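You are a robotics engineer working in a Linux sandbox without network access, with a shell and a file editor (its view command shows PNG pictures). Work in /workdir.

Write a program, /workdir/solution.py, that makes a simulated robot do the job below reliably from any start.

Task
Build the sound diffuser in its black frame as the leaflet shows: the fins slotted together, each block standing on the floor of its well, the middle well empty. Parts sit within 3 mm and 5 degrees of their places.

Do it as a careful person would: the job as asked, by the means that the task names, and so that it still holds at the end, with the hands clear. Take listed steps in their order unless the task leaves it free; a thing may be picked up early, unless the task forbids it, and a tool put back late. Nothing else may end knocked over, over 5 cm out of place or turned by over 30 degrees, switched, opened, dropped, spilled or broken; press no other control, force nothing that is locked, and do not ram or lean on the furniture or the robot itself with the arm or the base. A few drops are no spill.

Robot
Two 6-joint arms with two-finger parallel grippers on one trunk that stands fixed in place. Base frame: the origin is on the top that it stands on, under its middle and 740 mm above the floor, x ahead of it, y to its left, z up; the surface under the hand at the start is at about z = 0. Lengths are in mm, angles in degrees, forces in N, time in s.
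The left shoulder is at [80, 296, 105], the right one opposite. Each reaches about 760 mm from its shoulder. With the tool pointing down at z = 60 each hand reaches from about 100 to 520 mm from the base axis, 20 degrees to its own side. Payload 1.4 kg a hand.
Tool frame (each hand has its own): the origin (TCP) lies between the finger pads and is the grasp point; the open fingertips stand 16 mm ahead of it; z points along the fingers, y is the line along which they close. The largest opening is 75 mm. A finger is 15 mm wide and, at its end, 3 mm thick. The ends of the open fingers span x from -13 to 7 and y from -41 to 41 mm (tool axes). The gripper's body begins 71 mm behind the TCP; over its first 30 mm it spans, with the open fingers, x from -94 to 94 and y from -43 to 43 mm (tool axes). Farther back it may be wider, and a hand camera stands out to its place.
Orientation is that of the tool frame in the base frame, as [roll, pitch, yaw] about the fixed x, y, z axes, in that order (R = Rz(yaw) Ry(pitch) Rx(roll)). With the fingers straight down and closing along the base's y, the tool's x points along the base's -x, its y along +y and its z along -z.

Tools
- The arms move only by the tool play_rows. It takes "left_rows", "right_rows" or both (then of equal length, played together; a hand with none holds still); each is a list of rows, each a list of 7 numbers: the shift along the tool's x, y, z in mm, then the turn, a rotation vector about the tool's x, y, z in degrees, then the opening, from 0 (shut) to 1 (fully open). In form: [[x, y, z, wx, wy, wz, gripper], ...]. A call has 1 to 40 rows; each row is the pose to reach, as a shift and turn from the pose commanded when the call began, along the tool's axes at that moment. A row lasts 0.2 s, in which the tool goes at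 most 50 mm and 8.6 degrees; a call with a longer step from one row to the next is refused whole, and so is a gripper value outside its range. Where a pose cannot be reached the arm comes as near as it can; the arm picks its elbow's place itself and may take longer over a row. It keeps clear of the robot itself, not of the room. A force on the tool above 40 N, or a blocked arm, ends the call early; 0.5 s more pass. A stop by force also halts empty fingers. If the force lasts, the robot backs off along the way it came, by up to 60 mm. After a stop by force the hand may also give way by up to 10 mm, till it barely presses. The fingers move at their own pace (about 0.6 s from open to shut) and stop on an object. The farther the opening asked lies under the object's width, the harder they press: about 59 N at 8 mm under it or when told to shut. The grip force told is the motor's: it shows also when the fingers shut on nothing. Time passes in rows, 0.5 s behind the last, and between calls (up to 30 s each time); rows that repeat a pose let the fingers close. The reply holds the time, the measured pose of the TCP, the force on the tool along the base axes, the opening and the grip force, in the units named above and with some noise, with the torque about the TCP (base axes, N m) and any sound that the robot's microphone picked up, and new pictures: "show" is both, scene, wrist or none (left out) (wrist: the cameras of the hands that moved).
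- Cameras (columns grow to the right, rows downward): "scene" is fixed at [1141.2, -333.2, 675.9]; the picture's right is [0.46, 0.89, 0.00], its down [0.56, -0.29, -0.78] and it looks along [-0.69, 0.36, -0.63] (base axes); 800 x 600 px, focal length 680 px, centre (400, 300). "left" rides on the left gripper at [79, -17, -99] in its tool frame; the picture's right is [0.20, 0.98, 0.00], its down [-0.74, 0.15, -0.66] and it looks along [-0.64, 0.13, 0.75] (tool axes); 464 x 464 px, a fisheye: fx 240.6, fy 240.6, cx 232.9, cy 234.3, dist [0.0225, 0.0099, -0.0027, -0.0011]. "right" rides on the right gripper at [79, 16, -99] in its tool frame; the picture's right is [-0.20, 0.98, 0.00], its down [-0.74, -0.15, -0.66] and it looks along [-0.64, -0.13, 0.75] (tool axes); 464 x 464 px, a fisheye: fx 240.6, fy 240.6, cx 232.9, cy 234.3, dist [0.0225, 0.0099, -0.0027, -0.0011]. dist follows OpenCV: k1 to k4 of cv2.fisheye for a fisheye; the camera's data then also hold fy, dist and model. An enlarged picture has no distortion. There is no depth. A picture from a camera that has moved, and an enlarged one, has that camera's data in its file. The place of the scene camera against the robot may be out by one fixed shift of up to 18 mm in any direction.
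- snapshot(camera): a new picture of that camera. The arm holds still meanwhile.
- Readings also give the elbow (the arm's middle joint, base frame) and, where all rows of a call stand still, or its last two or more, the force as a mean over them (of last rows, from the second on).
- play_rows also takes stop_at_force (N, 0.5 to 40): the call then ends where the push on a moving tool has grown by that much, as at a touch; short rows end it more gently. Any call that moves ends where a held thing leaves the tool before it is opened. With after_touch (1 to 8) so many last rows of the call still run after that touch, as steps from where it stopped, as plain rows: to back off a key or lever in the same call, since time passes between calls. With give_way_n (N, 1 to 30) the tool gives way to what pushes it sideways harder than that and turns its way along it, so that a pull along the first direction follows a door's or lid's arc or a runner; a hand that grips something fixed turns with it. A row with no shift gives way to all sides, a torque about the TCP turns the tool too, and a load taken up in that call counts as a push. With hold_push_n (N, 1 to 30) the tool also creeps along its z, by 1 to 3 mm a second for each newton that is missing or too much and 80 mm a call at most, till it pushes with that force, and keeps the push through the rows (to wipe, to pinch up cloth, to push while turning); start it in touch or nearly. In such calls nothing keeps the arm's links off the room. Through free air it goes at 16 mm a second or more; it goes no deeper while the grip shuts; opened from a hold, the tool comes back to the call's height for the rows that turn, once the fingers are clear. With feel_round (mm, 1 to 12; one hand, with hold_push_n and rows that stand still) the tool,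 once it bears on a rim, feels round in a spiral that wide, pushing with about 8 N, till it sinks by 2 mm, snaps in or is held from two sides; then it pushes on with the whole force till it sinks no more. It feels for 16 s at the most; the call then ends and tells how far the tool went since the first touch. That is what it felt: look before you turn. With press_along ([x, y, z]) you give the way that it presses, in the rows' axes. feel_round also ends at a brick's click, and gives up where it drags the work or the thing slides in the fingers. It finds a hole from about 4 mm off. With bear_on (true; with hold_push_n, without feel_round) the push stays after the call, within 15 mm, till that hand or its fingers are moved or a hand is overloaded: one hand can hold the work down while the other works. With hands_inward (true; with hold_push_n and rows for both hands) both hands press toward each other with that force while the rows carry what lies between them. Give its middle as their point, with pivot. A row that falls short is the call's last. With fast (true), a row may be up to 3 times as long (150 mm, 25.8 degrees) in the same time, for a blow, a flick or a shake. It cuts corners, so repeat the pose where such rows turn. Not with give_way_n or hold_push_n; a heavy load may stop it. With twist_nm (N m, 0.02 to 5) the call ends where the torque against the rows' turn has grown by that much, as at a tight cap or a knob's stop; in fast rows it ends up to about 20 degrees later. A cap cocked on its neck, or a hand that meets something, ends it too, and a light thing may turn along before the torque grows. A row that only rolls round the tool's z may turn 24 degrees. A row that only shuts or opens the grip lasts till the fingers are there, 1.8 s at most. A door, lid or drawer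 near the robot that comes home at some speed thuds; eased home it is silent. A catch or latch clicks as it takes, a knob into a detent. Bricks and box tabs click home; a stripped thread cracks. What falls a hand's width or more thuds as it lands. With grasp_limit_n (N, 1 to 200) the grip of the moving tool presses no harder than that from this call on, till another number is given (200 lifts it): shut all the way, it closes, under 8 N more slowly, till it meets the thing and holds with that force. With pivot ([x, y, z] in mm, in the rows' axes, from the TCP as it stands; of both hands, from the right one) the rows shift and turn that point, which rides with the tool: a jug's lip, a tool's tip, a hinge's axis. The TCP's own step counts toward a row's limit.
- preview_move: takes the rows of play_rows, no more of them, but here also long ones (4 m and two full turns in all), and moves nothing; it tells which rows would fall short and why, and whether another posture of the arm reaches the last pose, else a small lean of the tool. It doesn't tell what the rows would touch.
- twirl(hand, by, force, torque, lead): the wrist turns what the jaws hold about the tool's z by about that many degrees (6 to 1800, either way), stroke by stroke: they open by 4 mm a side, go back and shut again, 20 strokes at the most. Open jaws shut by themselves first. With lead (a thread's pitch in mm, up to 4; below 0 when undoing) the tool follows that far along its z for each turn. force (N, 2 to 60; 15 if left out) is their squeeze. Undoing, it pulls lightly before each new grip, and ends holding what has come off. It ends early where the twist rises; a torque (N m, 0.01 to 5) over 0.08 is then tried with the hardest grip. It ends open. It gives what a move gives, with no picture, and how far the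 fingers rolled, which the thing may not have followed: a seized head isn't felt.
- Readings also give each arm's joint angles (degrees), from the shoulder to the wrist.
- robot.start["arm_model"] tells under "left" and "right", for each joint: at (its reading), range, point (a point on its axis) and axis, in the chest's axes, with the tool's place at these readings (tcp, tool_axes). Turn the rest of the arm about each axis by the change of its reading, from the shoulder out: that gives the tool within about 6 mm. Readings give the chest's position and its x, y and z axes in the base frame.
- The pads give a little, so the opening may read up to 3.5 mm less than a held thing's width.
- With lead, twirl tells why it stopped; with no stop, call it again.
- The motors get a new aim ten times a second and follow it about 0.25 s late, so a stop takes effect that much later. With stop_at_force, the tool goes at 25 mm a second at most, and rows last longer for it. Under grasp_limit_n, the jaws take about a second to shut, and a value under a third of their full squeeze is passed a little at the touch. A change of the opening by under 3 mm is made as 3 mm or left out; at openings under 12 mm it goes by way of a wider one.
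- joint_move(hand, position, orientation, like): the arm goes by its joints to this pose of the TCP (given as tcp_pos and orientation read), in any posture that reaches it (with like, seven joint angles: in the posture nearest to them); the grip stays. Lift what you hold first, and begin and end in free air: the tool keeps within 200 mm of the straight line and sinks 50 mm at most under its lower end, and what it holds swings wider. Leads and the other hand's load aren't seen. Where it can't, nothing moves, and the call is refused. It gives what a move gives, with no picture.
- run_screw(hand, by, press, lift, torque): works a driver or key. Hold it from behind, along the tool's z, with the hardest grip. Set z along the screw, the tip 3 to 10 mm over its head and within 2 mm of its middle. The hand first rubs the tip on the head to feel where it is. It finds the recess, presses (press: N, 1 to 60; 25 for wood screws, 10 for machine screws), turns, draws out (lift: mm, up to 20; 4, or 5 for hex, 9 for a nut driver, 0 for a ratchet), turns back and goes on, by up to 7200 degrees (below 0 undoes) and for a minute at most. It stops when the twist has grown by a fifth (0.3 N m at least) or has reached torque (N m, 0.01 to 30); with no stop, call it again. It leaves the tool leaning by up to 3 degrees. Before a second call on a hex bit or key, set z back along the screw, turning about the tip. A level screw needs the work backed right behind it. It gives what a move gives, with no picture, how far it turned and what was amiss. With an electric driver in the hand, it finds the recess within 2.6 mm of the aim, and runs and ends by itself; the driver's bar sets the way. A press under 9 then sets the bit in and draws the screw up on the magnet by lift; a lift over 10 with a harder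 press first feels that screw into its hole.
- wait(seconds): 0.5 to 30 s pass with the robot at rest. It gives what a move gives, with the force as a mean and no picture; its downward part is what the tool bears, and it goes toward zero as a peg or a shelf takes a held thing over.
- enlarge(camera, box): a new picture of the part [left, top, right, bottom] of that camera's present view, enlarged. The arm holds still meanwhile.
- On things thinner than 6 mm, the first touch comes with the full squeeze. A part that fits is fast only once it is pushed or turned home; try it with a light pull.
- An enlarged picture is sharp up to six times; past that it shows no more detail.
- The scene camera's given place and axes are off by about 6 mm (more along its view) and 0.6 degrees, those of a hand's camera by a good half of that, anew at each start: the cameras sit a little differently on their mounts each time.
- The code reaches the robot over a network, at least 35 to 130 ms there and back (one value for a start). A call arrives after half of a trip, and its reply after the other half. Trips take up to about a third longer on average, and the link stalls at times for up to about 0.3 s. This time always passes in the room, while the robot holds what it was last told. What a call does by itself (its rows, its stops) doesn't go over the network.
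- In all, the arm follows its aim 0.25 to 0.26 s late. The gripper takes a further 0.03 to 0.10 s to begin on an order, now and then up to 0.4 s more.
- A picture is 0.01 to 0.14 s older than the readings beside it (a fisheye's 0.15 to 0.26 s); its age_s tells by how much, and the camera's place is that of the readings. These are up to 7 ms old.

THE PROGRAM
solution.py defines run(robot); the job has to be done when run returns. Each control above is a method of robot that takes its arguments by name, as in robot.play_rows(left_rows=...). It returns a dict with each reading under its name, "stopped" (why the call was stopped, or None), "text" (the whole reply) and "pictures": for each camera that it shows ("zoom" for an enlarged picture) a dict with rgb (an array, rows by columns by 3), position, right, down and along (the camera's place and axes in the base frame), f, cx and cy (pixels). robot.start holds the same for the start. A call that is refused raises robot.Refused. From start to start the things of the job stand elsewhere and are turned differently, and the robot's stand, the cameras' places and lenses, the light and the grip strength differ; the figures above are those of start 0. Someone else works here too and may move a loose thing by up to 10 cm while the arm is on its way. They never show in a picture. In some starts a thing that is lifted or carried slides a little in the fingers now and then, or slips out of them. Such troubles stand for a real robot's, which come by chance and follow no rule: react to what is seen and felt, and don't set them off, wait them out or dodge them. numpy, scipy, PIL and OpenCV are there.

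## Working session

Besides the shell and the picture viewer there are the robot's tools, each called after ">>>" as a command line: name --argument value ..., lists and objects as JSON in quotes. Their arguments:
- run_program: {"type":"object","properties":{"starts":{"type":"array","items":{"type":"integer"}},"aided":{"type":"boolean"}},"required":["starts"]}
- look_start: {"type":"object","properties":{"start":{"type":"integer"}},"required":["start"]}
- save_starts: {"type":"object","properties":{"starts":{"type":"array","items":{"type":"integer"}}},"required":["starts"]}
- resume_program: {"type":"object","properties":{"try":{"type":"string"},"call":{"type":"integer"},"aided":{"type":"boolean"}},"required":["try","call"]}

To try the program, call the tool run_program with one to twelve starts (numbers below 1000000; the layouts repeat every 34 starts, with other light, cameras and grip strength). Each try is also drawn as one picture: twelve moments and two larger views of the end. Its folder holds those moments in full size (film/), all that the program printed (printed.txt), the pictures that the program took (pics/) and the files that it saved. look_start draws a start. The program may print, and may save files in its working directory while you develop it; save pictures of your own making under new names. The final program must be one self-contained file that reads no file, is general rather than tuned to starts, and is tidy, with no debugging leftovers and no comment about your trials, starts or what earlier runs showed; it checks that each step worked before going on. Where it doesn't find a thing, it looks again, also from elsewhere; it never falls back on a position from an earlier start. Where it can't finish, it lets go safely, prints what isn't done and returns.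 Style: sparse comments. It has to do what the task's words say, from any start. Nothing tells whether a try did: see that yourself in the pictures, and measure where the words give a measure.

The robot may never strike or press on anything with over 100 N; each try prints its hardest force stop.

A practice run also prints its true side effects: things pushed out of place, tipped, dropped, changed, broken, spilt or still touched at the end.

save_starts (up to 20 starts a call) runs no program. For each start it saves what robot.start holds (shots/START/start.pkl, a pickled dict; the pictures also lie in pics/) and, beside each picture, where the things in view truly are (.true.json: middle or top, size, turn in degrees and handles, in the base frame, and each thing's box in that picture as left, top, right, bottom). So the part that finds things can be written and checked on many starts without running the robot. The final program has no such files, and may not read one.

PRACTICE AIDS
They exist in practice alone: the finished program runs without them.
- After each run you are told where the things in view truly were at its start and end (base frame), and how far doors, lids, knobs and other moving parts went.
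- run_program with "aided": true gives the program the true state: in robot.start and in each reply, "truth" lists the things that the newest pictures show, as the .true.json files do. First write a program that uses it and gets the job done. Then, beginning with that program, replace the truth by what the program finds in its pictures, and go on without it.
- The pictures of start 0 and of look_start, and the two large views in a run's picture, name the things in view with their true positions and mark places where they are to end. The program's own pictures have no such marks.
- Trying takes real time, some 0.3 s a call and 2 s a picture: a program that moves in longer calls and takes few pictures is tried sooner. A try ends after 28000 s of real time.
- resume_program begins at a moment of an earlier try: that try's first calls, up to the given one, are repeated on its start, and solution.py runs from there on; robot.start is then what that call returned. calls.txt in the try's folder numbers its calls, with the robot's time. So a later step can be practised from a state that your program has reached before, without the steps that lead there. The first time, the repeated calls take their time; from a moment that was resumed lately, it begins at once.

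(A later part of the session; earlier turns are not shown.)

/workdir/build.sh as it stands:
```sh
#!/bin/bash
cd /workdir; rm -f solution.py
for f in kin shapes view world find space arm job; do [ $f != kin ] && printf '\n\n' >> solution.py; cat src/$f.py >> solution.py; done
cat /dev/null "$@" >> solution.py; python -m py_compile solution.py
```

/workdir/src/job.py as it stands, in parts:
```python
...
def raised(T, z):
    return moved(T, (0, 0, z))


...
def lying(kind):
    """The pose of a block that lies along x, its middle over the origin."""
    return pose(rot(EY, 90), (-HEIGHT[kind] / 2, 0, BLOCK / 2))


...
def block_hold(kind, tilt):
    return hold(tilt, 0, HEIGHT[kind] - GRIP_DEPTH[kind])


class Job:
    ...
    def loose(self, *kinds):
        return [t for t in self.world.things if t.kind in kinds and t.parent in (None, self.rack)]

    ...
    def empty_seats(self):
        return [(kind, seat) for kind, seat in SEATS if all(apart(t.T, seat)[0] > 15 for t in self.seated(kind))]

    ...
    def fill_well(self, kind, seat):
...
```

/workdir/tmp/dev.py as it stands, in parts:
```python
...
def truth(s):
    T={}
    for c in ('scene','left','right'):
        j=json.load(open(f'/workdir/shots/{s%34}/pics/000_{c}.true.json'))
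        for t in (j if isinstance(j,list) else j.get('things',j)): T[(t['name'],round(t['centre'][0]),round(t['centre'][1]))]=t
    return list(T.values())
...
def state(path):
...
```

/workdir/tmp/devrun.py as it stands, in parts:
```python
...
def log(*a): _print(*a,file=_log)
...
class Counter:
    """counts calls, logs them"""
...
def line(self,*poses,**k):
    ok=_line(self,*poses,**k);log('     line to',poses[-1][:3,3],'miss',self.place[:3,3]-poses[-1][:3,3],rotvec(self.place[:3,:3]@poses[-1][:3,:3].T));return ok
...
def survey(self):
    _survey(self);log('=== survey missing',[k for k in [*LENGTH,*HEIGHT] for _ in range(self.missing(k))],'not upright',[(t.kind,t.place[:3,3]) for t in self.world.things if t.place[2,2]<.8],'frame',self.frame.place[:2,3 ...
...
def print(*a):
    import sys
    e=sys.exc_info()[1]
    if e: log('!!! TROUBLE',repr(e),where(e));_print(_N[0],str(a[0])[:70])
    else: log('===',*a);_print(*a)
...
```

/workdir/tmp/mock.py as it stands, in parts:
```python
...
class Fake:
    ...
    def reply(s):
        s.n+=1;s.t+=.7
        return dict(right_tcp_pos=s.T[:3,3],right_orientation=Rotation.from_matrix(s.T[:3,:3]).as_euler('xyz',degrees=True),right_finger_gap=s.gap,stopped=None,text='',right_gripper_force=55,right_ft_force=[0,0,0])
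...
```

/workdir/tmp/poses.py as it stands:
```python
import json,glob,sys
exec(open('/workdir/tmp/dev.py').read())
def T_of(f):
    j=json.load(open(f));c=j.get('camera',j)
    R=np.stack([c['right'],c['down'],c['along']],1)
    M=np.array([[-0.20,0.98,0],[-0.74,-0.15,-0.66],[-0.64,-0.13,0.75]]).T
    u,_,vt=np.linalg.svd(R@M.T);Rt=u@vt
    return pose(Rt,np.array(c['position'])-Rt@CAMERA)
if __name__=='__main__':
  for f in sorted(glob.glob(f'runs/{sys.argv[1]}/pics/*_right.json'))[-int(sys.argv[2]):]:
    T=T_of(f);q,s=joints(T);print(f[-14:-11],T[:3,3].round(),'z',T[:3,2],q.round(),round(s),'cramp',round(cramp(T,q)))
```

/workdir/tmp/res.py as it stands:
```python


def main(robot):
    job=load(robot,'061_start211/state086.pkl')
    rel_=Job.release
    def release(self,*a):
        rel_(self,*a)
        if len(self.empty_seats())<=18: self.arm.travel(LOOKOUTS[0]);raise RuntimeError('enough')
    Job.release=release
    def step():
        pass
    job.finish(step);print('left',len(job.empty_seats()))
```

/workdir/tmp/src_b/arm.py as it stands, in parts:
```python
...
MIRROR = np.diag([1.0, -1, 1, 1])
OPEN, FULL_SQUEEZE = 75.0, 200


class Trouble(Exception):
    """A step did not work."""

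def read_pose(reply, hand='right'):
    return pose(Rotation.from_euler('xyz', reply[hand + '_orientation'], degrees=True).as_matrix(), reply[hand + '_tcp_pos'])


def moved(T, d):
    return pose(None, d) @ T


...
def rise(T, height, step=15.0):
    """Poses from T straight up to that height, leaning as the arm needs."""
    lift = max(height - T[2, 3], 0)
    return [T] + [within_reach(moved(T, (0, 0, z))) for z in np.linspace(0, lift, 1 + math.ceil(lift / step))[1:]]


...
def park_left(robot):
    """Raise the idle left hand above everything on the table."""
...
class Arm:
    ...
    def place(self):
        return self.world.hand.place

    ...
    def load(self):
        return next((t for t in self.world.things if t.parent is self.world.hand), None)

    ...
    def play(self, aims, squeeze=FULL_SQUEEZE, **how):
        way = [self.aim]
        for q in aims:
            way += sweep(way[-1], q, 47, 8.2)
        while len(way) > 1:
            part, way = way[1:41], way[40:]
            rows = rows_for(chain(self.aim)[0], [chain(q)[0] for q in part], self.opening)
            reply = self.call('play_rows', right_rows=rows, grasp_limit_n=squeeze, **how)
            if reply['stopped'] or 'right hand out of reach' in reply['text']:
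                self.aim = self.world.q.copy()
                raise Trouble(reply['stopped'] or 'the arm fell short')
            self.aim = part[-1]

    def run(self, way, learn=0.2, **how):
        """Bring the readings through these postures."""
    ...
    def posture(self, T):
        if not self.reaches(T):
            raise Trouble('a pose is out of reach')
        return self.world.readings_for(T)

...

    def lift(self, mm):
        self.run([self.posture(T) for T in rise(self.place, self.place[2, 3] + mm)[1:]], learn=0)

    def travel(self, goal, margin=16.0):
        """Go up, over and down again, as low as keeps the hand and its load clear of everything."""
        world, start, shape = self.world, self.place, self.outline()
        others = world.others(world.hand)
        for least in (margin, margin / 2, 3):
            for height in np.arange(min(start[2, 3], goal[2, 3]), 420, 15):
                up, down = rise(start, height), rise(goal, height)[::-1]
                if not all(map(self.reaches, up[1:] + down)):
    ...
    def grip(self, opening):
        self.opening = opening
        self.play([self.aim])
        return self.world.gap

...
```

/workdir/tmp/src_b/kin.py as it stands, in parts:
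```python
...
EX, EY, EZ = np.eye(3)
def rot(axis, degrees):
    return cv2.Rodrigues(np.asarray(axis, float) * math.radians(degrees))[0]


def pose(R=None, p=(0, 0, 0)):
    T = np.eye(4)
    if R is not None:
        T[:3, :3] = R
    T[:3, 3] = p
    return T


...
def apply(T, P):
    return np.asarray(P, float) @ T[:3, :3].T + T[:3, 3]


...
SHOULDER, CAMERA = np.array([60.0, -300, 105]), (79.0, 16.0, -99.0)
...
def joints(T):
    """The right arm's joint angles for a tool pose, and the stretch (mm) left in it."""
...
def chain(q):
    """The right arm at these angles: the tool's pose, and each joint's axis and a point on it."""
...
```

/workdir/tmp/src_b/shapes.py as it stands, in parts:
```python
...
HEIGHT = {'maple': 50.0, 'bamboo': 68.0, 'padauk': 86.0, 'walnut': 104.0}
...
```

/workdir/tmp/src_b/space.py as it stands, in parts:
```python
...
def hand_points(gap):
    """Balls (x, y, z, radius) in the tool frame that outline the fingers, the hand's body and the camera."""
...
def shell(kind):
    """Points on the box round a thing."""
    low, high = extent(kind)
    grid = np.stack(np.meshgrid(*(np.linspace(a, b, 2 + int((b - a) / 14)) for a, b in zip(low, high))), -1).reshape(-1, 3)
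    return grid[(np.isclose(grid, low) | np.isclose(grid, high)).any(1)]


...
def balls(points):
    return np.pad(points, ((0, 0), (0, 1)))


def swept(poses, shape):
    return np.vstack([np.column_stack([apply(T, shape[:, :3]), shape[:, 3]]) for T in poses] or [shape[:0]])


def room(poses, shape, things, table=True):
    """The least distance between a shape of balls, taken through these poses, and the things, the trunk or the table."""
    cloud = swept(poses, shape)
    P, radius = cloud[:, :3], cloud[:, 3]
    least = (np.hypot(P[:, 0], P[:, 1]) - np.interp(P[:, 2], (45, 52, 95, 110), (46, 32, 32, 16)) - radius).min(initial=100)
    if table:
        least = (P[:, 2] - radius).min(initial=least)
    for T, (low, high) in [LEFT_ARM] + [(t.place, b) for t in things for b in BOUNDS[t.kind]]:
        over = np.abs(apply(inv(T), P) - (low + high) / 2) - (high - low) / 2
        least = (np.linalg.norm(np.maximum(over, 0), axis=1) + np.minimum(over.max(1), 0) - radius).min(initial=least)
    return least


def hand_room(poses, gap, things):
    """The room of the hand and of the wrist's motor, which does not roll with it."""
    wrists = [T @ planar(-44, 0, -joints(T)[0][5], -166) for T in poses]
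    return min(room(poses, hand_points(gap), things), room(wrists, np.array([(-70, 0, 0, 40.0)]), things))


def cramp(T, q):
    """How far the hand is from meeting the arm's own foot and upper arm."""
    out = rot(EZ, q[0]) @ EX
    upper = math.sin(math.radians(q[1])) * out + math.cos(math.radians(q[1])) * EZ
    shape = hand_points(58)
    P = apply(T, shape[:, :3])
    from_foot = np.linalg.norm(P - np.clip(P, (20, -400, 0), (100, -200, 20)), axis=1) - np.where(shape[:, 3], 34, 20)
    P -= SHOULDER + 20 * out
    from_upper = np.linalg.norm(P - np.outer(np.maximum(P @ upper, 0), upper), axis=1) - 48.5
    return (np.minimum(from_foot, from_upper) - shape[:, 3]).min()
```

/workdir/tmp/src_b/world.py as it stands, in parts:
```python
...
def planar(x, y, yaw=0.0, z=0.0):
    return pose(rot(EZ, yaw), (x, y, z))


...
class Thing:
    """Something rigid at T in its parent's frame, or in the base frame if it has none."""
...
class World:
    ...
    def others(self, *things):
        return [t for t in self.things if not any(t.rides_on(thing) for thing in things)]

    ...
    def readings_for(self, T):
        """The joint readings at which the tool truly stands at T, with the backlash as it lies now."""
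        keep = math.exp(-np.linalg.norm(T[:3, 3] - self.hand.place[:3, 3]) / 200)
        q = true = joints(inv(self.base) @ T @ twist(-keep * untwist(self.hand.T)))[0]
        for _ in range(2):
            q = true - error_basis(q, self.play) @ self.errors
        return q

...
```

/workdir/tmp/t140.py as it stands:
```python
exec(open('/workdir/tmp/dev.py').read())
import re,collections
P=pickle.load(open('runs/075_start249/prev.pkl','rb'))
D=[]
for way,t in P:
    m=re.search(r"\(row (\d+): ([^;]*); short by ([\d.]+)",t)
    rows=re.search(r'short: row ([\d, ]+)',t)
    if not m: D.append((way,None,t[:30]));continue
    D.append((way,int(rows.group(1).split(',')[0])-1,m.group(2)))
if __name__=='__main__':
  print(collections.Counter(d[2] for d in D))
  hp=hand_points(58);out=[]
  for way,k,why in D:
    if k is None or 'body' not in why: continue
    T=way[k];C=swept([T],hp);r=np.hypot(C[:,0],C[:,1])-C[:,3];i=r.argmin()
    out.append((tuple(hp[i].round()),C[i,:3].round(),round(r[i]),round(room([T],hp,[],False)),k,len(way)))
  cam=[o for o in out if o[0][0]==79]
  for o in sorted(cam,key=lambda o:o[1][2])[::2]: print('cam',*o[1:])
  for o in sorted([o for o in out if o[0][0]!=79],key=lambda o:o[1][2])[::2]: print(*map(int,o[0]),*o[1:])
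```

```bash
cd /workdir && cat tmp/exp.py; cat tmp/devrun.py; python tmp/poses.py 074_start249 4; python tmp/t140.py | head -70
```

```text
def main(robot):
    robot=Counter(robot);job=Job(robot);arm=job.arm;park_left(robot)
    arm.lift(80);arm.anchor();arm.opening=58
    arm.travel(pose(tool_axes(30,15),(290,-120,200)))
    start=chain(arm.aim)[0];rng=np.random.default_rng(1);out=[]
    ok=lambda T:(lambda q,s:(q>LOW+3).all() and (q<HIGH-3).all() and s>10 and cramp(T,q)>15)(*joints(T))
    while len(out)<170:
        b=rng.uniform(-70,25);z=rng.choice([25,45,70,110,160]);u=rot(EZ,b)@EX
        R=tool_axes(b+rng.choice([rng.uniform(-25,25),rng.uniform(-30,150)]),rng.choice([0,15,30,45]))
        cam=(R@CAMERA)*(1,1,0);aim=rng.choice([0,1,1])*cam
        line=[pose(R,u*r-aim+z*EZ) for r in range(170,10,-5)]
        line=list(itertools.takewhile(ok,line))
        if len(line)<20 or room(line[:1],hand_points(58),[],False)<40 or room(line,hand_points(58),[],False)>0: continue
        way=[chain(x)[0] for x in sweep(arm.aim,joints(line[0])[0],150,35)]+line[1:]
        if len(way)>40: continue
        try: t=robot.robot.preview_move(right_rows=rows_for(start,way,58))['text']
        except robot.Refused as e: t='REFUSED '+str(e)
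        out.append((way,t))
    pickle.dump(out,open('prev.pkl','wb'))

import pickle,time,traceback,os
np.set_printoptions(precision=2,suppress=True,linewidth=200)
_log=open('log.txt','w',buffering=1)
_print=print
def log(*a): _print(*a,file=_log)
def draw(view,bodies,name,sc=2):
    e=Edges(view,bodies,range(len(bodies)-1),3,4) if len(bodies)>1 else None
    im=(255*(view.rgb[:,:,::-1]/255.)**.75).astype(np.uint8);im=cv2.resize(im,None,fx=sc,fy=sc,interpolation=cv2.INTER_CUBIC)
    if e and len(e.P):
        for u,k in zip(e.uv,e.nearest(np.zeros(len(e.P)),1.2)[1]): cv2.circle(im,tuple(np.int32(((u+.5)*sc-.5)*16)),16,(0,255,0) if k>.25 else (0,0,255),-1,cv2.LINE_AA,4)
    cv2.imwrite(name+'.jpg',im)
_rec=open('replies.pkl','wb')
def record(n,name,k,r):
    r=dict(r);r['pictures']={c:{**p,'rgb':cv2.imencode('.png',np.asarray(p['rgb'],np.uint8))[1]} for c,p in (r.get('pictures') or {}).items() if c!='left'}
    pickle.dump((n,name,k,r),_rec);_rec.flush()
def where(e): return ' '.join(f'{f.name}:{f.lineno}' for f in traceback.extract_tb(e.__traceback__)[-5:])
class Counter:
    """counts calls, logs them"""
    def __init__(s,robot,n=0): s.robot,s.n,s.start,s.Refused=robot,n,robot.start,robot.Refused;s.last=robot.start;record(n,'start',{},robot.start)
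    def __getattr__(s,name):
        def call(**k):
            flush()
            r=getattr(s.robot,name)(**k);s.n+=1;_N[0]=s.n;s.last=r;record(s.n,name,k,r)
            if 'show' not in k and 'right_ft_force' in r:
                log(f"#{s.n} t{r.get('t',0):.0f} {name} {len(k.get('right_rows',[]))} {[(a,b) for a,b in k.items() if 'rows' not in a and b!=200] or ''} F",np.array(r['right_ft_force']),'gap',r['right_finger_gap'],r['right_gripper_force'],r['stopped'] or '',*[l for l in r['text'].split('\n') if 'sound' in l.lower() or 'heard' in l.lower()])
            return r
        return call
_pending=[];_J=[]
def flush():
    while _pending:
        n,v,w=_pending.pop();v.T=w.camera.place
        if DRAW: draw(v,w.bodies(),f'v{n:03d}')
DRAW=True
import collections
_look=Arm.look
def look(self):
    v=_look(self);_pending.append((self.robot.n,v,self.world));log(f'#{self.robot.n} look at',self.place[:3,3]);return v
Arm.look=look
_fit=World.fit
def fit(self,view,thing,*a,**k):
    f=_fit(self,view,thing,*a,**k)
    log(f'     fit {thing.kind}{"?" if f.doubt else ""} q{f.quality:.2f} n{f.count}',apply(f.D,thing.place[:3,3])-thing.place[:3,3],rotvec(f.D[:3,:3]));return f
World.fit=fit
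_line=Arm.line
def line(self,*poses,**k):
    ok=_line(self,*poses,**k);log('     line to',poses[-1][:3,3],'miss',self.place[:3,3]-poses[-1][:3,3],rotvec(self.place[:3,:3]@poses[-1][:3,:3].T));return ok
Arm.line=line
def save(job,name=''):
    flush();r=job.arm.robot;job.arm.robot=None
    state={k:([] if k=='sights' else v) for k,v in job.__dict__.items()}
    def plain(o,seen):
        if isinstance(o,tuple): return tuple(plain(v,seen) for v in o)
        if isinstance(o,(Thing,World,Arm,View)):
            if id(o) not in seen: seen[id(o)]=d={'__c':type(o).__name__};d.update({k:plain(v,seen) for k,v in o.__dict__.items()})
            return seen[id(o)]
        if isinstance(o,list): return [plain(v,seen) for v in o]
        if isinstance(o,dict): return {k:plain(v,seen) for k,v in o.items()}
        return o
    pickle.dump(plain(state,{}),open(f'state{r.n:03d}.pkl','wb'));job.arm.robot=r;log(f'=== saved {r.n} {name}')
def load(robot,path):
    def build(o,seen):
        if isinstance(o,dict) and '__c' in o:
            if id(o) not in seen:
                seen[id(o)]=x=object.__new__(globals()[o['__c']]);x.__dict__.update({k:build(v,seen) for k,v in o.items() if k!='__c'})
            return seen[id(o)]
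        if isinstance(o,(list,tuple)): return type(o)([build(v,seen) for v in o])
        if isinstance(o,dict): return {k:build(v,seen) for k,v in o.items()}
        return o
    job=object.__new__(Job);job.tried=[];job.__dict__.update(build(pickle.load(open('/workdir/runs/'+path,'rb')),{}))
    job.sights=[];job.arm.robot=Counter(robot,int(path[-7:-4]));return job
_run=run
def main(robot): _run(Counter(robot))
def run(robot):
    t=time.time()
    try: main(robot)
    except Exception as e: log('!!! END',repr(e),where(e));print('END',repr(e),where(e))
    flush();log('real',time.time()-t,'cpu',time.process_time())
_watch=Job.watch
def rel(job,fin):
    if not job.empty_seats(): return
    D=inv(job.frame.place@job.empty_seats()[0][1])@fin.place
    if fin.kind in LENGTH:
        h=LENGTH[fin.kind]/2;log('   REL near',apply(D,(-h,0,0))+(h,0,0),'far',apply(D,(h,0,0))-(h,0,0),'roll',rotvec(D[:3,:3])[0].round(2))
    else:
        log('   REL',D[:3,3],min((rotvec((D@q)[:3,:3]) for q in QUARTERS),key=np.linalg.norm))
def watch(self,thing,*a):
    r=_watch(self,thing,*a);rel(self,thing);return r
Job.watch=watch
def traced(name,keep=False):
    f=getattr(Job,name)
    def g(self,*a,**k):
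        log(f'=== {name}',*[x if isinstance(x,str) else (x.kind,x.place[:3,3]) if isinstance(x,Thing) else x[:3,3] for x in a if isinstance(x,(str,Thing)) or getattr(x,'shape',0)==(4,4)])
        r=f(self,*a,**k)
        if keep: save(self,keep)
        return r
    setattr(Job,name,g)
for _n in ('fill_well','fill_grooves','set_aside','move_frame','put_down','put_block','stand_fin','grip_middle','draw_fin','push_home','dig_out','right_fin','shift_block'): traced(_n)
traced('release','in')
_survey=Job.survey
def survey(self):
    _survey(self);log('=== survey missing',[k for k in [*LENGTH,*HEIGHT] for _ in range(self.missing(k))],'not upright',[(t.kind,t.place[:3,3]) for t in self.world.things if t.place[2,2]<.8],'frame',self.frame.place[:2,3]);save(self,'survey')
Job.survey=survey
_creep=Arm.creep
def creep(self,*P):
    _creep(self,*P);T=P[-1];log('     crept miss',self.place[:3,3]-T[:3,3],rotvec(self.place[:3,:3]@T[:3,:3].T),'stretch',round(joints(T)[1],1))
Arm.creep=creep
_seek=World.seek
def seek(self,view,thing,guesses,*a,**k):
    World.fit=quiet;_q.clear();old=thing.T
    try: ok=_seek(self,view,thing,guesses,*a,**k)
    finally: World.fit=fit
    log(f'     seek {thing.kind} {ok}',' '.join(f'{100*q:.0f}' for q in _q),'from',old[:3,3],'to',thing.T[:3,3],rotvec(thing.T[:3,:3]));return ok
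_q=[]
def quiet(self,*a,**k):
    f=_fit(self,*a,**k);_q.append(f.quality);return f
World.seek=seek
def truth_of(r,word): return [(np.round(t['centre']),t.get('turn',t.get('yaw'))) for t in (r.get('truth') or []) if word in t['name']]
_recover=Job.recover
def recover(self):
    save(self,'trouble');self.arm.robot.snapshot(camera='scene');_recover(self)
Job.recover=recover
def print(*a):
    import sys
    e=sys.exc_info()[1]
    if e: log('!!! TROUBLE',repr(e),where(e));_print(_N[0],str(a[0])[:70])
    else: log('===',*a);_print(*a)
_N=[0]
traced('find_seated');traced('find_fin');traced('find_tumbled')
def drop_at(job,kind,T):
    """dev: take a block and let it fall from the pose T"""
    b=job.loose(kind)[0];p=job.pick_grips(b);pl={}
    for t in p:
        for side in sides(kind):
            G=T@side@block_hold(kind,t)
            if G[2,2]<-.3 and easy([G,raised(G,25)]) and room([G],hand_points(56),job.world.others(b))>3: pl[t]=(abs(joints(G)[0][5]),side)
    job.take_block(b,p,pl);job.arm.travel(job.carry(b,T),24);job.arm.grip(60);job.world.remove(b);raise Trouble('dev drop')
313 [ 333. -192.  270.] z [ 0.31  0.47 -0.82] [-2. -8. 89. 79. 61. 70.] 108 cramp 155
315 [308. -39. 323.] z [ 0.23  0.53 -0.82] [31.  1. 69. 80. 70. 96.] 58 cramp 147
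317 [522. -89. 248.] z [ 0.49  0.51 -0.71] [13. 23. 67. 51. 67. 84.] 54 cramp 166
320 [167. -37.  65.] z [ 0.5   0.06 -0.87] [ 77.  -3. 121.  50. 118.  66.] 210 cramp 125
Counter({"the arm would meet the robot's body": 123, 'every row is in reach': 47})
cam [ 66. -36.  39.] 56 10 20 33
cam [60. -8. 59.] 42 10 23 33
cam [60. -6. 59.] 42 10 23 33
cam [60.  5. 59.] 42 10 23 33
cam [60. -6. 59.] 42 10 23 33
cam [50.  1. 71.] 31 -1 25 33
cam [ 50. -24.  71.] 36 4 24 33
cam [ 50. -23.  71.] 36 4 24 33
cam [46. 18. 71.] 32 0 25 33
cam [ 46. -31.  84.] 37 5 24 33
cam [55.  7. 84.] 36 4 24 33
cam [55.  6. 91.] 36 4 24 33
cam [ 38. -11. 100.] 22 -5 27 33
cam [ 37.  16. 100.] 22 -5 27 33
cam [ 41. -18. 100.] 27 0 26 33
cam [ 39.  -8. 100.] 22 -5 27 33
cam [ 34.  10. 116.] 16 0 29 34
cam [ 29.  -6. 116.] 12 -4 29 33
cam [ 24.  -5. 116.] 6 -10 30 33
cam [ 30.  -1. 120.] 12 -4 29 33
cam [  9. -18. 120.] 2 -14 31 33
cam [ 28.  10. 120.] 12 -4 29 33
cam [ 19. -16. 124.] 7 -9 30 33
cam [ 26. -24. 124.] 16 0 27 32
cam [  2. -42. 124.] 24 5 20 33
cam [ 29.  -6. 124.] 11 -5 28 32
cam [ 23. -10. 124.] 6 -10 30 33
cam [  8. -19. 145.] 2 -14 31 33
cam [ 20.  -4. 145.] 2 -14 31 33
cam [ 18. -10. 145.] 1 -15 31 33
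cam [ 19.  -7. 156.] 1 -15 31 33
cam [ 15. -20. 156.] 6 -10 30 33
cam [ 18.   8. 156.] 1 -15 31 33
cam [ 14.  -6. 156.] -4 -20 32 33
cam [ 20.   4. 156.] 1 -15 31 33
cam [  8.   5. 169.] -9 -25 17 33
cam [ 12.  -9. 174.] -4 -20 32 33
cam [ 12. -16. 174.] 1 -15 30 32
cam [ 13.  -8. 174.] -3 -19 31 32
cam [ -6.  -1. 209.] -12 -28 20 33
6 53 -58 0 [35. 28. 83.] 45 6 18 33
6 53 -58 0 [28. 14. 92.] 31 -1 14 34
-44 53 -68 0 [ 26. -21. 102.] 33 1 17 33
-77 53 -58 0 [ 25.   2. 103.] 25 -3 13 33
-94 53 -58 0 [  5.  -6. 125.] 8 -8 16 34
-77 53 -58 0 [  8.   8. 128.] 11 -5 16 34
-16 38 -150 8 [ 26.   5. 142.] 19 -4 24 34
2 38 -76 8 [ 29. -13. 146.] 24 -4 23 33
2 38 -150 8 [ 26.  14. 150.] 21 -5 27 34
-61 53 -68 0 [  5.  13. 151.] 14 -2 22 35
2 38 -150 8 [ 11.  21. 154.] 16 -10 27 33
-61 53 -58 0 [ -1.  -2. 168.] 3 -13 20 34
-27 53 -58 0 [  1.  -4. 173.] 5 -11 25 34
-11 53 -68 0 [  7.   3. 178.] 7 -9 23 33
-61 53 -58 0 [  7.   1. 182.] 7 -9 22 35
2 38 -150 8 [  3.   6. 215.] -2 -18 30 33
-44 0 -175 45 [ 32.  35. 225.] 3 -13 28 34
-52 38 -110 8 [  7.   4. 230.] 0 -16 26 34
-70 19 -76 8 [  8.   4. 252.] 1 -15 25 34
60 12 -112 12 [ -6.   4. 272.] -5 -21 24 33
-44 0 -175 45 [ 27.   6. 290.] -18 -34 29 33
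-44 0 -175 45 [ 38.  20. 335.] -2 -18 28 31
```

```bash
cd /workdir && python - <<'E'
import re
p='src/space.py';s=open(p).read()
s=s.replace('''def room(poses, shape, things, table=True):''','''def from_trunk(P):
    return np.hypot(P[:, 0], P[:, 1]) - np.interp(P[:, 2], (45, 52, 95, 110), (46, 32, 32, 16))


def room(poses, shape, things, table=True):''')
s=s.replace('''    least = (np.hypot(P[:, 0], P[:, 1]) - np.interp(P[:, 2], (45, 52, 95, 110), (46, 32, 32, 16)) - radius).min(initial=100)
''','''    least = (from_trunk(P) - radius).min(initial=100)
''')
s=s.replace('''    """How far the hand is from meeting the arm's own foot and upper arm."""''','''    """How far the hand is from the room that the robot keeps round its trunk and the arm's own foot and upper arm."""''')
s=s.replace('''    P -= SHOULDER + 20 * out
    from_upper = np.linalg.norm(P - np.outer(np.maximum(P @ upper, 0), upper), axis=1) - 48.5
    return (np.minimum(from_foot, from_upper) - shape[:, 3]).min()''','''    Q = P - SHOULDER - 20 * out
    from_upper = np.linalg.norm(Q - np.outer(np.maximum(Q @ upper, 0), upper), axis=1) - 48.5
    return (np.min([from_trunk(P) - 8, from_foot, from_upper], axis=0) - shape[:, 3]).min()''')
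open(p,'w').write(s)
p='src/arm.py';s=open(p).read()
s=s.replace('''def read_pose(''','''class Unreachable(Trouble):
    """The arm does not get to a pose."""


def read_pose(''',1)
s=s.replace('''                raise Trouble(reply['stopped'] or 'the arm fell short')''','''                raise Trouble(reply['stopped']) if reply['stopped'] else Unreachable('the arm fell short')''')
s=s.replace('''            raise Trouble('a pose is out of reach')
        return self.world.readings_for(T)''','''            raise Unreachable('a pose is out of reach')
        return self.world.readings_for(T)''')
s=s.replace('''    def lift(self, mm):
        self.run([self.posture(T) for T in rise(self.place, self.place[2, 3] + mm)[1:]], learn=0)
''','''    def lift(self, mm):
        """Raise the hand straight up or, where the robot's own body is in the way, on a slant toward the table's middle."""
        for slant in (0, 0.4, 1.5):
            start = self.place
            away = (MIDDLE - start[:3, 3]) * (1, 1, 0)
            way = [moved(T, min(slant * (T - start)[2, 3], 25) * away / np.linalg.norm(away)) for T in rise(start, start[2, 3] + mm)[1:]]
            with contextlib.suppress(Unreachable):
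                return self.run([self.posture(T) for T in way], learn=0)
        raise Trouble('the hand cannot be raised')
''')
s=s.replace('''OPEN, FULL_SQUEEZE = 75.0, 200
''','''OPEN, FULL_SQUEEZE = 75.0, 200
MIDDLE = np.array([330.0, -150, 0])
''')
open(p,'w').write(s)
E
./build.sh tmp/devrun.py && python tmp/smoke.py; nproc; (time python tmp/mock.py runs/067_start2*/state009.pkl runs/072_*/state009.pkl) 2>&1 | tail -22
```

```text
smoke ok
2
067_start215/state009.pkl ok 261 672 cpu 22 [ 2. 16.]
067_start216/state009.pkl ok 253 655 cpu 17 [1. 0.]
067_start217/state009.pkl ok 253 639 cpu 16 [2. 7.]
067_start218/state009.pkl ok 269 691 cpu 25 [0. 4.]
067_start219/state009.pkl ok 261 651 cpu 20 [2. 6.]
067_start220/state009.pkl ok 261 669 cpu 20 [ 2. 11.]
067_start221/state009.pkl ok 261 661 cpu 19 [2. 4.]
067_start222/state009.pkl ok 262 657 cpu 18 [2. 7.]
067_start223/state009.pkl ok 253 641 cpu 14 [ 1. 12.]
067_start224/state009.pkl ok 261 661 cpu 19 [1. 5.]
067_start225/state009.pkl ok 261 653 cpu 19 [2. 9.]
067_start226/state009.pkl ok 253 646 cpu 15 [ 2. 13.]
072_start231/state009.pkl ok 261 661 cpu 19 [2. 1.]
072_start232/state009.pkl ok 262 666 cpu 20 [ 1. 10.]
072_start233/state009.pkl ok 269 679 cpu 23 [ 2. 14.]
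072_start234/state009.pkl ok 254 642 cpu 15 [1. 0.]

real	5m0.482s
user	5m0.037s
sys	0m0.451s
```

```bash
cd /workdir && cat tmp/t120.py; cat tmp/dev.py | head -60; cat tmp/resume.sh; cat tmp/smoke.py
```

```text
__name__='x';exec(open('/workdir/tmp/mock.py').read())
rng=np.random.default_rng(int(sys.argv[1]))
for n in range(int(sys.argv[2])):
    job=state('067_start224/state245.pkl');job.arm.robot=r=Fake(job);job.arm.lead*=0;job.arm.aim=job.world.q.copy();r.T=chain(job.arm.aim)[0]
    b=job.loose('maple')[0];kind,seat=job.empty_seats()[0]
    while True:
        az,rad=rng.uniform(-30,90),rng.uniform(95,170);p=SHOULDER+rot(EZ,az)@(rad,0,0);b.T=planar(*p[:2],rng.uniform(0,90))
        if (p[0]>128 or p[1]>-172) and room([b.T],balls(shell('maple')),job.world.others(b),False)>3: break
    used=[];tb=Job.take_block
    def take(self,block,picks,places):
        t=min(picks.keys()&places.keys(),key=lambda t:picks[t][0]+places[t][0]+abs(t-10)/2);used.append((t,round(picks[t][0])));tb(self,block,picks,places)
    Job.take_block=take;t=time.process_time()
    try: job.fill_well(kind,seat);res='ok'
    except Exception as e: res=repr(e)+' '.join(f'{f.name}:{f.lineno}' for f in traceback.extract_tb(e.__traceback__)[-3:])
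    Job.take_block=tb;print(p[:2].round(),round(rad),used,res,round(time.process_time()-t))
import json,pickle,os,sys,glob
for _f in ('kin','shapes','view','world','find','space','arm','job'): exec(compile(open(f'/workdir/src/{_f}.py').read(),_f+'.py','exec'))
np.set_printoptions(precision=2,suppress=True,linewidth=200)
def loadpic(f):
    j=json.load(open(f+'.json'));j['rgb']=cv2.imread(f+'.png')[:,:,::-1];return j
def body(kind,T): return (T,SHAPES[kind],MATERIAL[kind])
def draw(view,e,sc=2,g=0.7,w=None):
    im=(255*(view.rgb[:,:,::-1]/255.)**g).astype(np.uint8);im=cv2.resize(im,None,fx=sc,fy=sc,interpolation=cv2.INTER_CUBIC)
    if w is None: w=e.nearest(np.zeros(len(e.P)),1.2)[1]
    for u,k in zip(e.uv,w): cv2.circle(im,tuple(np.int32(((u+.5)*sc-.5)*16)),16,(0,255,0) if k>.25 else (0,0,255),-1,cv2.LINE_AA,4)
    return im
def fitcam(view,bodies,wanted,reaches=(30,20,12,6,4,3),extra=None):
    for reach in reaches:
        e=Edges(view,bodies,wanted,reach);c=e.P.mean(0)
        J=np.column_stack([e.slope,np.cross(e.P-c,e.slope)]);d=np.zeros(6)
        for wd in (reach/1.5,reach/2,reach/3,reach/3):
            o,w=e.nearest(J@d,wd)
            d=np.linalg.solve((J.T*w)@J+np.diag([1e-2]*3+[1e2]*3),(J.T*w)@o)
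        view.T=inv(pose(None,c)@twist(d)@pose(None,-c))@view.T
    e=Edges(view,bodies,wanted,4);o,w=e.nearest(np.zeros(len(e.P)),1.5)
    return e,np.sqrt((w*o*o).sum()/w.sum()),w.mean()
def rd(r): return pose(Rotation.from_euler('xyz',r['right_orientation'],degrees=True).as_matrix(),r['right_tcp_pos'])
def truth(s):
    T={}
    for c in ('scene','left','right'):
        j=json.load(open(f'/workdir/shots/{s%34}/pics/000_{c}.true.json'))
        for t in (j if isinstance(j,list) else j.get('things',j)): T[(t['name'],round(t['centre'][0]),round(t['centre'][1]))]=t
    return list(T.values())
def overlay(view,bodies,sc=1.5,g=.75):
    return draw(view,Edges(view,bodies,range(len(bodies)-1),3,4),sc,g)
def state(path):
    def build(o,seen):
        if isinstance(o,dict) and '__c' in o:
            if id(o) not in seen:
                seen[id(o)]=x=object.__new__(globals()[o['__c']]);x.__dict__.update({k:build(v,seen) for k,v in o.items() if k!='__c'})
            return seen[id(o)]
        if isinstance(o,(list,tuple)): return type(o)([build(v,seen) for v in o])
        if isinstance(o,dict): return {k:build(v,seen) for k,v in o.items()}
        return o
    job=object.__new__(Job);job.tried=[];job.__dict__.update(build(pickle.load(open('/workdir/runs/'+path,'rb')),{}));return job
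def replies(run):
    out=[]
    with open(f'/workdir/runs/{run}/replies.pkl','rb') as f:
        while True:
            try: n,name,k,r=pickle.load(f)
            except EOFError: return out
            for p in r['pictures'].values(): p['rgb']=cv2.imdecode(p['rgb'],1)
            out.append((n,name,k,r))
def scatter(sets,xr,yr,title='',w=380,h=300):
    im=np.full((h,w,3),255,np.uint8)
    X=lambda x:int((x-xr[0])/(xr[1]-xr[0])*w);Y=lambda y:int(h-(y-yr[0])/(yr[1]-yr[0])*h)
    for v in np.arange(math.ceil(yr[0]),yr[1],max(1,round((yr[1]-yr[0])/8))): cv2.line(im,(0,Y(v)),(w,Y(v)),(220,220,220));cv2.putText(im,f'{v:g}',(2,Y(v)),0,.35,(0,0,0))
    for v in np.linspace(*xr,5)[1:-1]: cv2.line(im,(X(v),0),(X(v),h),(220,220,220));cv2.putText(im,f'{v:.3g}',(X(v),h-4),0,.35,(0,0,0))
    for (x,y),c in zip(sets,[(0,0,255),(0,160,0),(255,0,0),(0,0,0),(0,160,255),(200,0,200)]*5):
        for a,b in zip(x,y): cv2.circle(im,(X(a),Y(b)),2,c,-1)
    cv2.putText(im,title,(30,14),0,.45,(0,0,0));cv2.rectangle(im,(0,0),(w-1,h-1),(0,0,0));return im
#!/bin/bash
# resume.sh RUN CALL 'step expression (uses job)' [seats left at which to stop]
cd /workdir
cat > tmp/res.py <<F


def main(robot):
    job=load(robot,'$1/state$(printf %03d $2).pkl')
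    rel_=Job.release
    def release(self,*a):
        rel_(self,*a)
        if len(self.empty_seats())<=${4:--1}: self.arm.travel(LOOKOUTS[0]);raise RuntimeError('enough')
    Job.release=release
    def step():
        $3
    job.finish(step);print('left',len(job.empty_seats()))
F
./build.sh tmp/devrun.py tmp/res.py
"""replay the first recorded replies through solution.py to catch name errors"""
import sys,os,pickle,cv2
os.makedirs('/tmp/smoke',exist_ok=True);os.chdir('/tmp/smoke')
R=[]
with open('/workdir/runs/027_start7/replies.pkl','rb') as f:
    while True:
        try: n,name,k,r=pickle.load(f)
        except EOFError: break
        for p in r['pictures'].values(): p['rgb']=cv2.imdecode(p['rgb'],1)
        R.append(r)
class Robot:
    Refused=type('Refused',(Exception,),{});start=R[0];i=0
    def __getattr__(s,name):
        def call(**k):
            s.i+=1
            if s.i>=len(R): print('smoke ok');sys.exit()
            return R[s.i]
        return call
g={};exec(compile(open('/workdir/solution.py').read(),'solution.py','exec'),g);g['run'](Robot())
```

```bash
cd /workdir && cat > tmp/t141.py <<'E'
__name__='x';exec(open('/workdir/tmp/mock.py').read())
rng=np.random.default_rng(int(sys.argv[1]))
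for n in range(int(sys.argv[2])):
    job=state('067_start224/state245.pkl');job.arm.robot=r=Fake(job);job.arm.lead*=0;job.arm.aim=job.world.q.copy();r.T=chain(job.arm.aim)[0]
    b=job.loose('maple')[0];kind,seat=job.empty_seats()[0]
    while True:
        az,rad=rng.uniform(-55,40),rng.uniform(85,210);p=rot(EZ,az)@(rad,0,0);ly=n%2;b.T=planar(*p[:2],rng.uniform(0,360))@(lying('maple') if ly else np.eye(4))
        if room([b.T],balls(shell('maple')),job.world.others(b),False)>3: break
    used=[];tb=Job.take_block
    def take(self,block,picks,places):
        t=min(picks.keys()&places.keys(),key=lambda t:picks[t][0]+places[t][0]+abs(t-10)/2);G=block.place@picks[t][1]@block_hold(block.kind,t)
        used.append((t,round(picks[t][0]),round(cramp(G,joints(G)[0]))));tb(self,block,picks,places)
    Job.take_block=take;t=time.process_time()
    try: job.fill_well(kind,seat);res='ok'
    except Exception as e: res=repr(e)+' '.join(f'{f.name}:{f.lineno}' for f in traceback.extract_tb(e.__traceback__)[-3:])
    Job.take_block=tb;print(p[:2].round(),'lying' if ly else 'stand',round(rad),used,res,round(time.process_time()-t),flush=True)
E
(timeout 200 python tmp/t141.py 1 30 > tmp/t141.out 2>&1 &) ; python - <<'E'
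exec(open('/workdir/tmp/dev.py').read())
for s in (249,250,251,252,253):
    print(s,[(t['name'][:6],*map(round,t['centre'][:2])) for t in truth(s) if math.dist(t['centre'][:2],(150,-40))<170])
import glob
f=sorted(glob.glob('runs/074_start249/pics/*right.json'))[-1];j=json.load(open(f));print(f,j)
E
cat tmp/poses.py
```

```text
249 [('maple ', 254, -128), ('maple ', 152, -17), ('bamboo', 272, -38), ('bamboo', 215, 13), ('bamboo', 130, -85), ('padauk', 267, 78)]
250 [('maple ', 264, -160), ('bamboo', 274, -44), ('bamboo', 192, -31), ('bamboo', 96, -54), ('padauk', 258, 48)]
251 [('maple ', 211, -159), ('bamboo', 261, -50), ('bamboo', 185, -55), ('bamboo', 93, -118), ('padauk', 275, 41)]
252 [('maple ', 297, -107), ('bamboo', 258, -52), ('bamboo', 109, -133), ('padauk', 252, 39)]
253 [('bamboo', 249, -50), ('bamboo', 194, -43), ('bamboo', 188, 80), ('padauk', 260, 27)]
runs/074_start249/pics/320_right.json {'position': [47.5, -37.3, 111.4], 'right': [0.0338, 0.996, 0.0829], 'down': [0.326, -0.0894, 0.9412], 'along': [0.9447, -0.0048, -0.3278], 'f': 240.6, 'cx': 232.9, 'cy': 234.3, 'fy': 240.6, 'dist': [0.0225, 0.0099, -0.0027, -0.0011], 'model': 'fisheye', 'age_s': 0.217}
import json,glob,sys
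exec(open('/workdir/tmp/dev.py').read())
def T_of(f):
    j=json.load(open(f));c=j.get('camera',j)
    R=np.stack([c['right'],c['down'],c['along']],1)
    M=np.array([[-0.20,0.98,0],[-0.74,-0.15,-0.66],[-0.64,-0.13,0.75]]).T
    u,_,vt=np.linalg.svd(R@M.T);Rt=u@vt
    return pose(Rt,np.array(c['position'])-Rt@CAMERA)
if __name__=='__main__':
  for f in sorted(glob.glob(f'runs/{sys.argv[1]}/pics/*_right.json'))[-int(sys.argv[2]):]:
    T=T_of(f);q,s=joints(T);print(f[-14:-11],T[:3,3].round(),'z',T[:3,2],q.round(),round(s),'cramp',round(cramp(T,q)))
```

```bash
cd /workdir && cat > tmp/t142.py <<'E'
__name__='x';exec(open('/workdir/tmp/poses.py').read())
f=sorted(glob.glob('runs/074_start249/pics/*right.json'))[-1];T=T_of(f);G=raised(T,-40);print(repr(G),apply(G,CAMERA),cramp(G,joints(G)[0]),[round(cramp(P,joints(P)[0]),1) for P in rise(G,100)])
out=[]
for s in range(34):
    if s in (8,31): continue
    th=[Thing(t['name'].split()[0],planar(*t['centre'][:2])) for t in truth(s) if t['name'].split()[0] in HEIGHT]
    out.append((round(room(rise(G,100),hand_points(58)[:],th,False) if 0 else min(min(np.linalg.norm(swept([G],hand_points(58))[:,:2]-t.place[:2,3],axis=1)) for t in th)),s,len(th)))
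print(sorted(out)[::-1][:8])
E
python tmp/t142.py; cat tmp/t141.out
```

```text
array([[ -0.86,  -0.14,   0.5 , 166.63],
       [ -0.13,   0.99,   0.06, -37.44],
       [ -0.5 ,  -0.02,  -0.87,  25.5 ],
       [  0.  ,   0.  ,   0.  ,   1.  ]]) [ 47.5 -37.3  71.4] 1.8948673315870437 [np.float64(1.9), np.float64(1.9), np.float64(8.5), np.float64(17.9), np.float64(17.9), np.float64(17.9)]
[(36, 14, 9), (30, 1, 9), (29, 27, 9), (14, 9, 9), (10, 4, 9), (9, 32, 9), (9, 15, 9), (9, 6, 9)]
[101.  71.] stand 124 [(45, 36, 39)] ok 1
[100. -21.] lying 102 [(-60, 55, 42)] ok 2
[ 96. -69.] stand 118 [(10, 2, 19)] ok 1
```

```bash
cd /workdir && cat > tmp/exp.py <<'E'

def main(robot):
    global cramp
    robot=Counter(robot);job=Job(robot);arm=job.arm;park_left(robot)
    job.survey();arm.opening=58
    u,_,vt=np.linalg.svd(np.array([[-0.86,-0.14,0.5],[-0.13,0.99,0.06],[-0.5,-0.02,-0.87]]));G=pose(u@vt,(166.6,-37.4,25.5))
    real=cramp
    for dx in (0,-4,-8,-12):
        T=moved(G,(dx,0,0));log('=== try',dx,'room',hand_room([T],58,job.world.things))
        cramp=lambda T,q:real(T,q)+30
        try:
            arm.travel(moved(T,(25,0,40)));arm.line(moved(T,(25,0,0)),T,mm=8)
        except Trouble as e: log('!!! down',repr(e),arm.reply['text'][:300])
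        arm.grip(36);arm.grip(58)
        if dx%8: cramp=real
        log('cramp',real(arm.place,job.world.q),arm.place[:3,3],job.world.reading[:3,3])
        for mm in (25,150):
            try: arm.lift(mm);log('lifted',arm.place[:3,3])
            except Trouble as e: log('!!! lift',repr(e),arm.reply['text'][:300])
E
./build.sh tmp/devrun.py tmp/exp.py && python tmp/smoke.py; cat tmp/t141.out
```

```text
smoke ok
[101.  71.] stand 124 [(45, 36, 39)] ok 1
[100. -21.] lying 102 [(-60, 55, 42)] ok 2
[ 96. -69.] stand 118 [(10, 2, 19)] ok 1
[128. -69.] lying 146 [(10, 7, 43), (-90, 15, 19), (70, 14, 117)] ok 14
[ 92. -50.] stand 105 [(10, 1, 16)] ok 1
[ 99. -10.] lying 99 [(105, 36, 15), (50, 18, 154)] ok 8
[117.   3.] stand 118 [(10, 4, 95), (10, 7, 24), (10, 0, 105)] ok 5
```

>>> run_program --starts '[14]'

```text
start 14: the program ran to its end; ended at 61 s after 33 calls; force stops 0; side effects: none; picture: runs/076_start14/film.png
truly, at the start (base frame, mm): diffuser frame middle [495.0, -33.0, 18.0], turned 2.0 degrees; long fin middle [760.0, 37.0, 22.0], turned 0.0 degrees; long fin middle [760.0, 75.0, 22.0], turned 0.0 degrees; short fin middle [760.0, -115.0, 22.0], turned 0.0 degrees; short fin middle [760.0, -77.0, 22.0], turned 0.0 degrees; short fin middle [760.0, -39.0, 22.0], turned 0.0 degrees; short fin middle [760.0, -1.0, 22.0], turned 0.0 degrees; maple diffuser block middle [399.0, -239.0, 25.0], turned -7.0 degrees; maple diffuser block middle [365.0, -159.0, 25.0], turned 25.0 degrees; maple diffuser block middle [297.0, -107.0, 25.0], turned 8.0 degrees; maple diffuser block middle [333.0, -39.0, 25.0], turned 5.0 degrees; bamboo diffuser block middle [258.0, -52.0, 34.0], turned 4.0 degrees; bamboo diffuser block middle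 [289.0, -170.0, 34.0], turned -34.0 degrees; bamboo diffuser block middle [109.0, -133.0, 34.0], turned 29.0 degrees; padauk diffuser block middle [338.0, 24.0, 43.0], turned -7.0 degrees; padauk diffuser block middle [252.0, 39.0, 43.0], turned -1.0 degrees
truly, at the end (base frame, mm): diffuser frame middle [495.0, -33.0, 18.0], turned 2.0 degrees; long fin middle [760.0, 37.0, 22.0], turned 0.0 degrees; long fin middle [760.0, 75.0, 22.0], turned 0.0 degrees; short fin middle [760.0, -115.0, 22.0], turned 0.0 degrees; short fin middle [760.0, -77.0, 22.0], turned 0.0 degrees; short fin middle [760.0, -39.0, 22.0], turned 0.0 degrees; short fin middle [760.0, -1.0, 22.0], turned 0.0 degrees; maple diffuser block middle [399.0, -239.0, 25.0], turned -7.0 degrees; maple diffuser block middle [365.0, -159.0, 25.0], turned 25.0 degrees; maple diffuser block middle [297.0, -107.0, 25.0], turned 8.0 degrees; maple diffuser block middle [333.0, -39.0, 25.0], turned 5.0 degrees; bamboo diffuser block middle [258.0, -52.0, 34.0], turned 4.0 degrees; bamboo diffuser block middle [289.0, -170.0, 34.0], turned -34.0 degrees; bamboo diffuser block middle [109.0, -133.0, 34.0], turned 29.0 degrees; padauk diffuser block middle [338.0, 24.0, 43.0], turned -7.0 degrees; padauk diffuser block middle [252.0, 39.0, 43.0], turned -1.0 degrees
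```

```bash
cd /workdir && grep -n -A60 '=== try' runs/076_start14/log.txt | cut -c1-260 | head -70; cat tmp/t141.out
```

```text
64:=== try 0 room 8.112402250628094
65-#10 t24 play_rows 21  F [0.5 0.9 2. ] gap 58.0 0.0 
66-#11 t27 play_rows 9  F [ 2.5  2.9 -0.7] gap 58.0 0.0 
67-!!! down Unreachable('the arm fell short') t: 26.7
68-left_tcp_pos: [356.0, 320.0, 398.6]
69-left_orientation: [179.9, 54.3, -179.4]
70-left_ft_force: [-1.4, -2.0, -2.8]
71-left_ft_torque: [-0.04, 0.04, 0.07]
72-left_finger_gap: 75.1
73-left_gripper_force: 0.1
74-left_joint angles: [-5.7, -7.7, 0.0, 55.9, 77.5, 85.9, -3.0]
75-left_elbow: [45.0, 298.1, 366.8]
76-right_
77-#12 t28 play_rows 1  F [ 1.1  1.4 -0.1] gap 36.0 0.0 
78-#13 t29 play_rows 1  F [ 1.2  2.3 -0.6] gap 58.0 0.1 
79-cramp 6.296294494658298 [170.76 -39.07  26.02] [172.7 -19.5  30.7]
80-#14 t30 play_rows 2  F [ 0.4  1.5 -3.7] gap 58.0 0.1 
81-lifted [169.36 -43.73  52.19]
82-#15 t32 play_rows 10  F [ 0.8 -2.8 -3.3] gap 58.0 0.2 
83-lifted [166.74 -47.52 201.95]
84:=== try -4 room 6.8926152148125865
85-#16 t34 play_rows 6  F [-1.1  1.5  0.8] gap 58.0 0.1 
86-#17 t36 play_rows 10  F [1.8 1.4 0.4] gap 58.0 0.0 
87-!!! down Unreachable('the arm fell short') t: 36.5
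88-left_tcp_pos: [356.3, 319.9, 399.0]
89-left_orientation: [179.9, 54.4, -179.4]
90-left_ft_force: [-1.3, -0.7, -1.8]
91-left_ft_torque: [-0.01, 0.04, 0.05]
92-left_finger_gap: 75.1
93-left_gripper_force: 0.1
94-left_joint angles: [-5.7, -7.6, 0.0, 55.8, 77.5, 85.9, -3.0]
95-left_elbow: [45.0, 298.1, 366.8]
96-right_
97-#18 t37 play_rows 1  F [ 1.   1.1 -0.1] gap 36.0 0.0 
98-#19 t38 play_rows 1  F [ 2.2  2.2 -0.1] gap 58.0 0.0 
99-cramp 6.641798233506108 [170.05 -42.22  28.24] [171.9 -22.7  32.8]
100-#20 t39 play_rows 2  F [-0.2 -1.5 -2.4] gap 58.0 0.1 
101-lifted [168.56 -46.45  55.59]
102-#21 t42 play_rows 10  F [0.4 1.7 1.7] gap 58.0 0.1 
103-lifted [166.94 -52.01 208.29]
104:=== try -8 room 3.922232017745067
105-#22 t44 play_rows 6  F [1.4 2.7 2.8] gap 58.0 0.0 
106-#23 t46 play_rows 10  F [ 1.8  2.8 -0.3] gap 58.0 0.0 
107-!!! down Unreachable('the arm fell short') t: 46.1
108-left_tcp_pos: [356.5, 319.9, 399.3]
109-left_orientation: [179.9, 54.5, -179.5]
110-left_ft_force: [-0.6, -1.0, -2.3]
111-left_ft_torque: [0.04, 0.03, 0.06]
112-left_finger_gap: 75.1
113-left_gripper_force: 0.1
114-left_joint angles: [-5.7, -7.6, 0.0, 55.8, 77.5, 85.9, -3.0]
115-left_elbow: [45.0, 298.1, 366.8]
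116-right_t
117-#24 t47 play_rows 1  F [ 1.   1.2 -1.2] gap 36.0 0.0 
118-#25 t48 play_rows 1  F [ 0.4  1.7 -0.3] gap 58.0 0.1 
119-cramp 6.531256462874168 [170.31 -41.6   28.89] [172.2 -22.1  33.5]
120-#26 t49 play_rows 2  F [ 0.5  0.  -2.3] gap 58.0 0.1 
121-lifted [168.76 -46.55  53.37]
122-#27 t52 play_rows 10  F [ 0.4 -0.4 -2.2] gap 58.0 0.1 
123-lifted [167.71 -50.89 201.26]
124:=== try -12 room 1.0911464729270648
125-#28 t53 play_rows 6  F [-2.1 -2.  -0.1] gap 58.0 0.1 
126-#29 t55 play_rows 9  F [ 0.7  1.1 -0.2] gap 58.0 0.0 
127-!!! down Unreachable('the arm fell short') t: 55.4
128-left_tcp_pos: [356.6, 320.1, 399.5]
129-left_orientation: [179.9, 54.5, -179.5]
130-left_ft_force: [-1.3, -1.2, -0.5]
131-left_ft_torque: [0.0, 0.03, 0.07]
132-left_finger_gap: 75.1
133-left_gripper_force: 0.1
[101.  71.] stand 124 [(45, 36, 39)] ok 1
[100. -21.] lying 102 [(-60, 55, 42)] ok 2
[ 96. -69.] stand 118 [(10, 2, 19)] ok 1
[128. -69.] lying 146 [(10, 7, 43), (-90, 15, 19), (70, 14, 117)] ok 14
[ 92. -50.] stand 105 [(10, 1, 16)] ok 1
[ 99. -10.] lying 99 [(105, 36, 15), (50, 18, 154)] ok 8
[117.   3.] stand 118 [(10, 4, 95), (10, 7, 24), (10, 0, 105)] ok 5
[103.  37.] lying 109 [(10, 4, 95), (-50, 83, 25), (10, 0, 34)] ok 9
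[ 76. -57.] stand 95 [(25, 12, 12)] ok 2
[174.  88.] lying 195 [(15, 2, 91), (10, 4, 95), (-70, 19, 103), (70, 13, 96)] ok 20
[ 75. -42.] stand 86 [(30, 17, 18)] ok 1
[83. 62.] lying 104 [(-60, 85, 24)] ok 2
[119.  69.] stand 138 [(20, 10, 51)] ok 1
[179.  78.] lying 196 [(10, 4, 95), (-50, 6, 32), (10, 0, 48)] ok 8
[154. -95.] stand 181 [(0, 38, 56)] ok 1
[85. 38.] lying 93 [(10, 6, 134), (10, 0, 109), (10, 0, 109), (25, 0, 97)] Trouble('a maple block is out of reach')<module>:14 fill_well:461 dig_out:480 11
[105.  20.] stand 107 [(15, 26, 17)] ok 1
[146.  75.] lying 164 [(-70, 46, 70), (50, 18, 154)] ok 9
[89. 74.] stand 115 [(15, 5, 27)] ok 1
[99. 20.] lying 101 [(-50, 103, 15)] ok 2
[132. -49.] stand 141 [(30, 15, 41)] ok 1
[112. -53.] lying 124 [(110, 21, 27), (50, 18, 154)] ok 9
[110. -17.] stand 112 [(10, 6, 25)] ok 1
[108.  81.] lying 135 [(-70, 31, 34), (50, 18, 154)] ok 9
[91. 43.] stand 101 [(10, 0, 13)] ok 1
```

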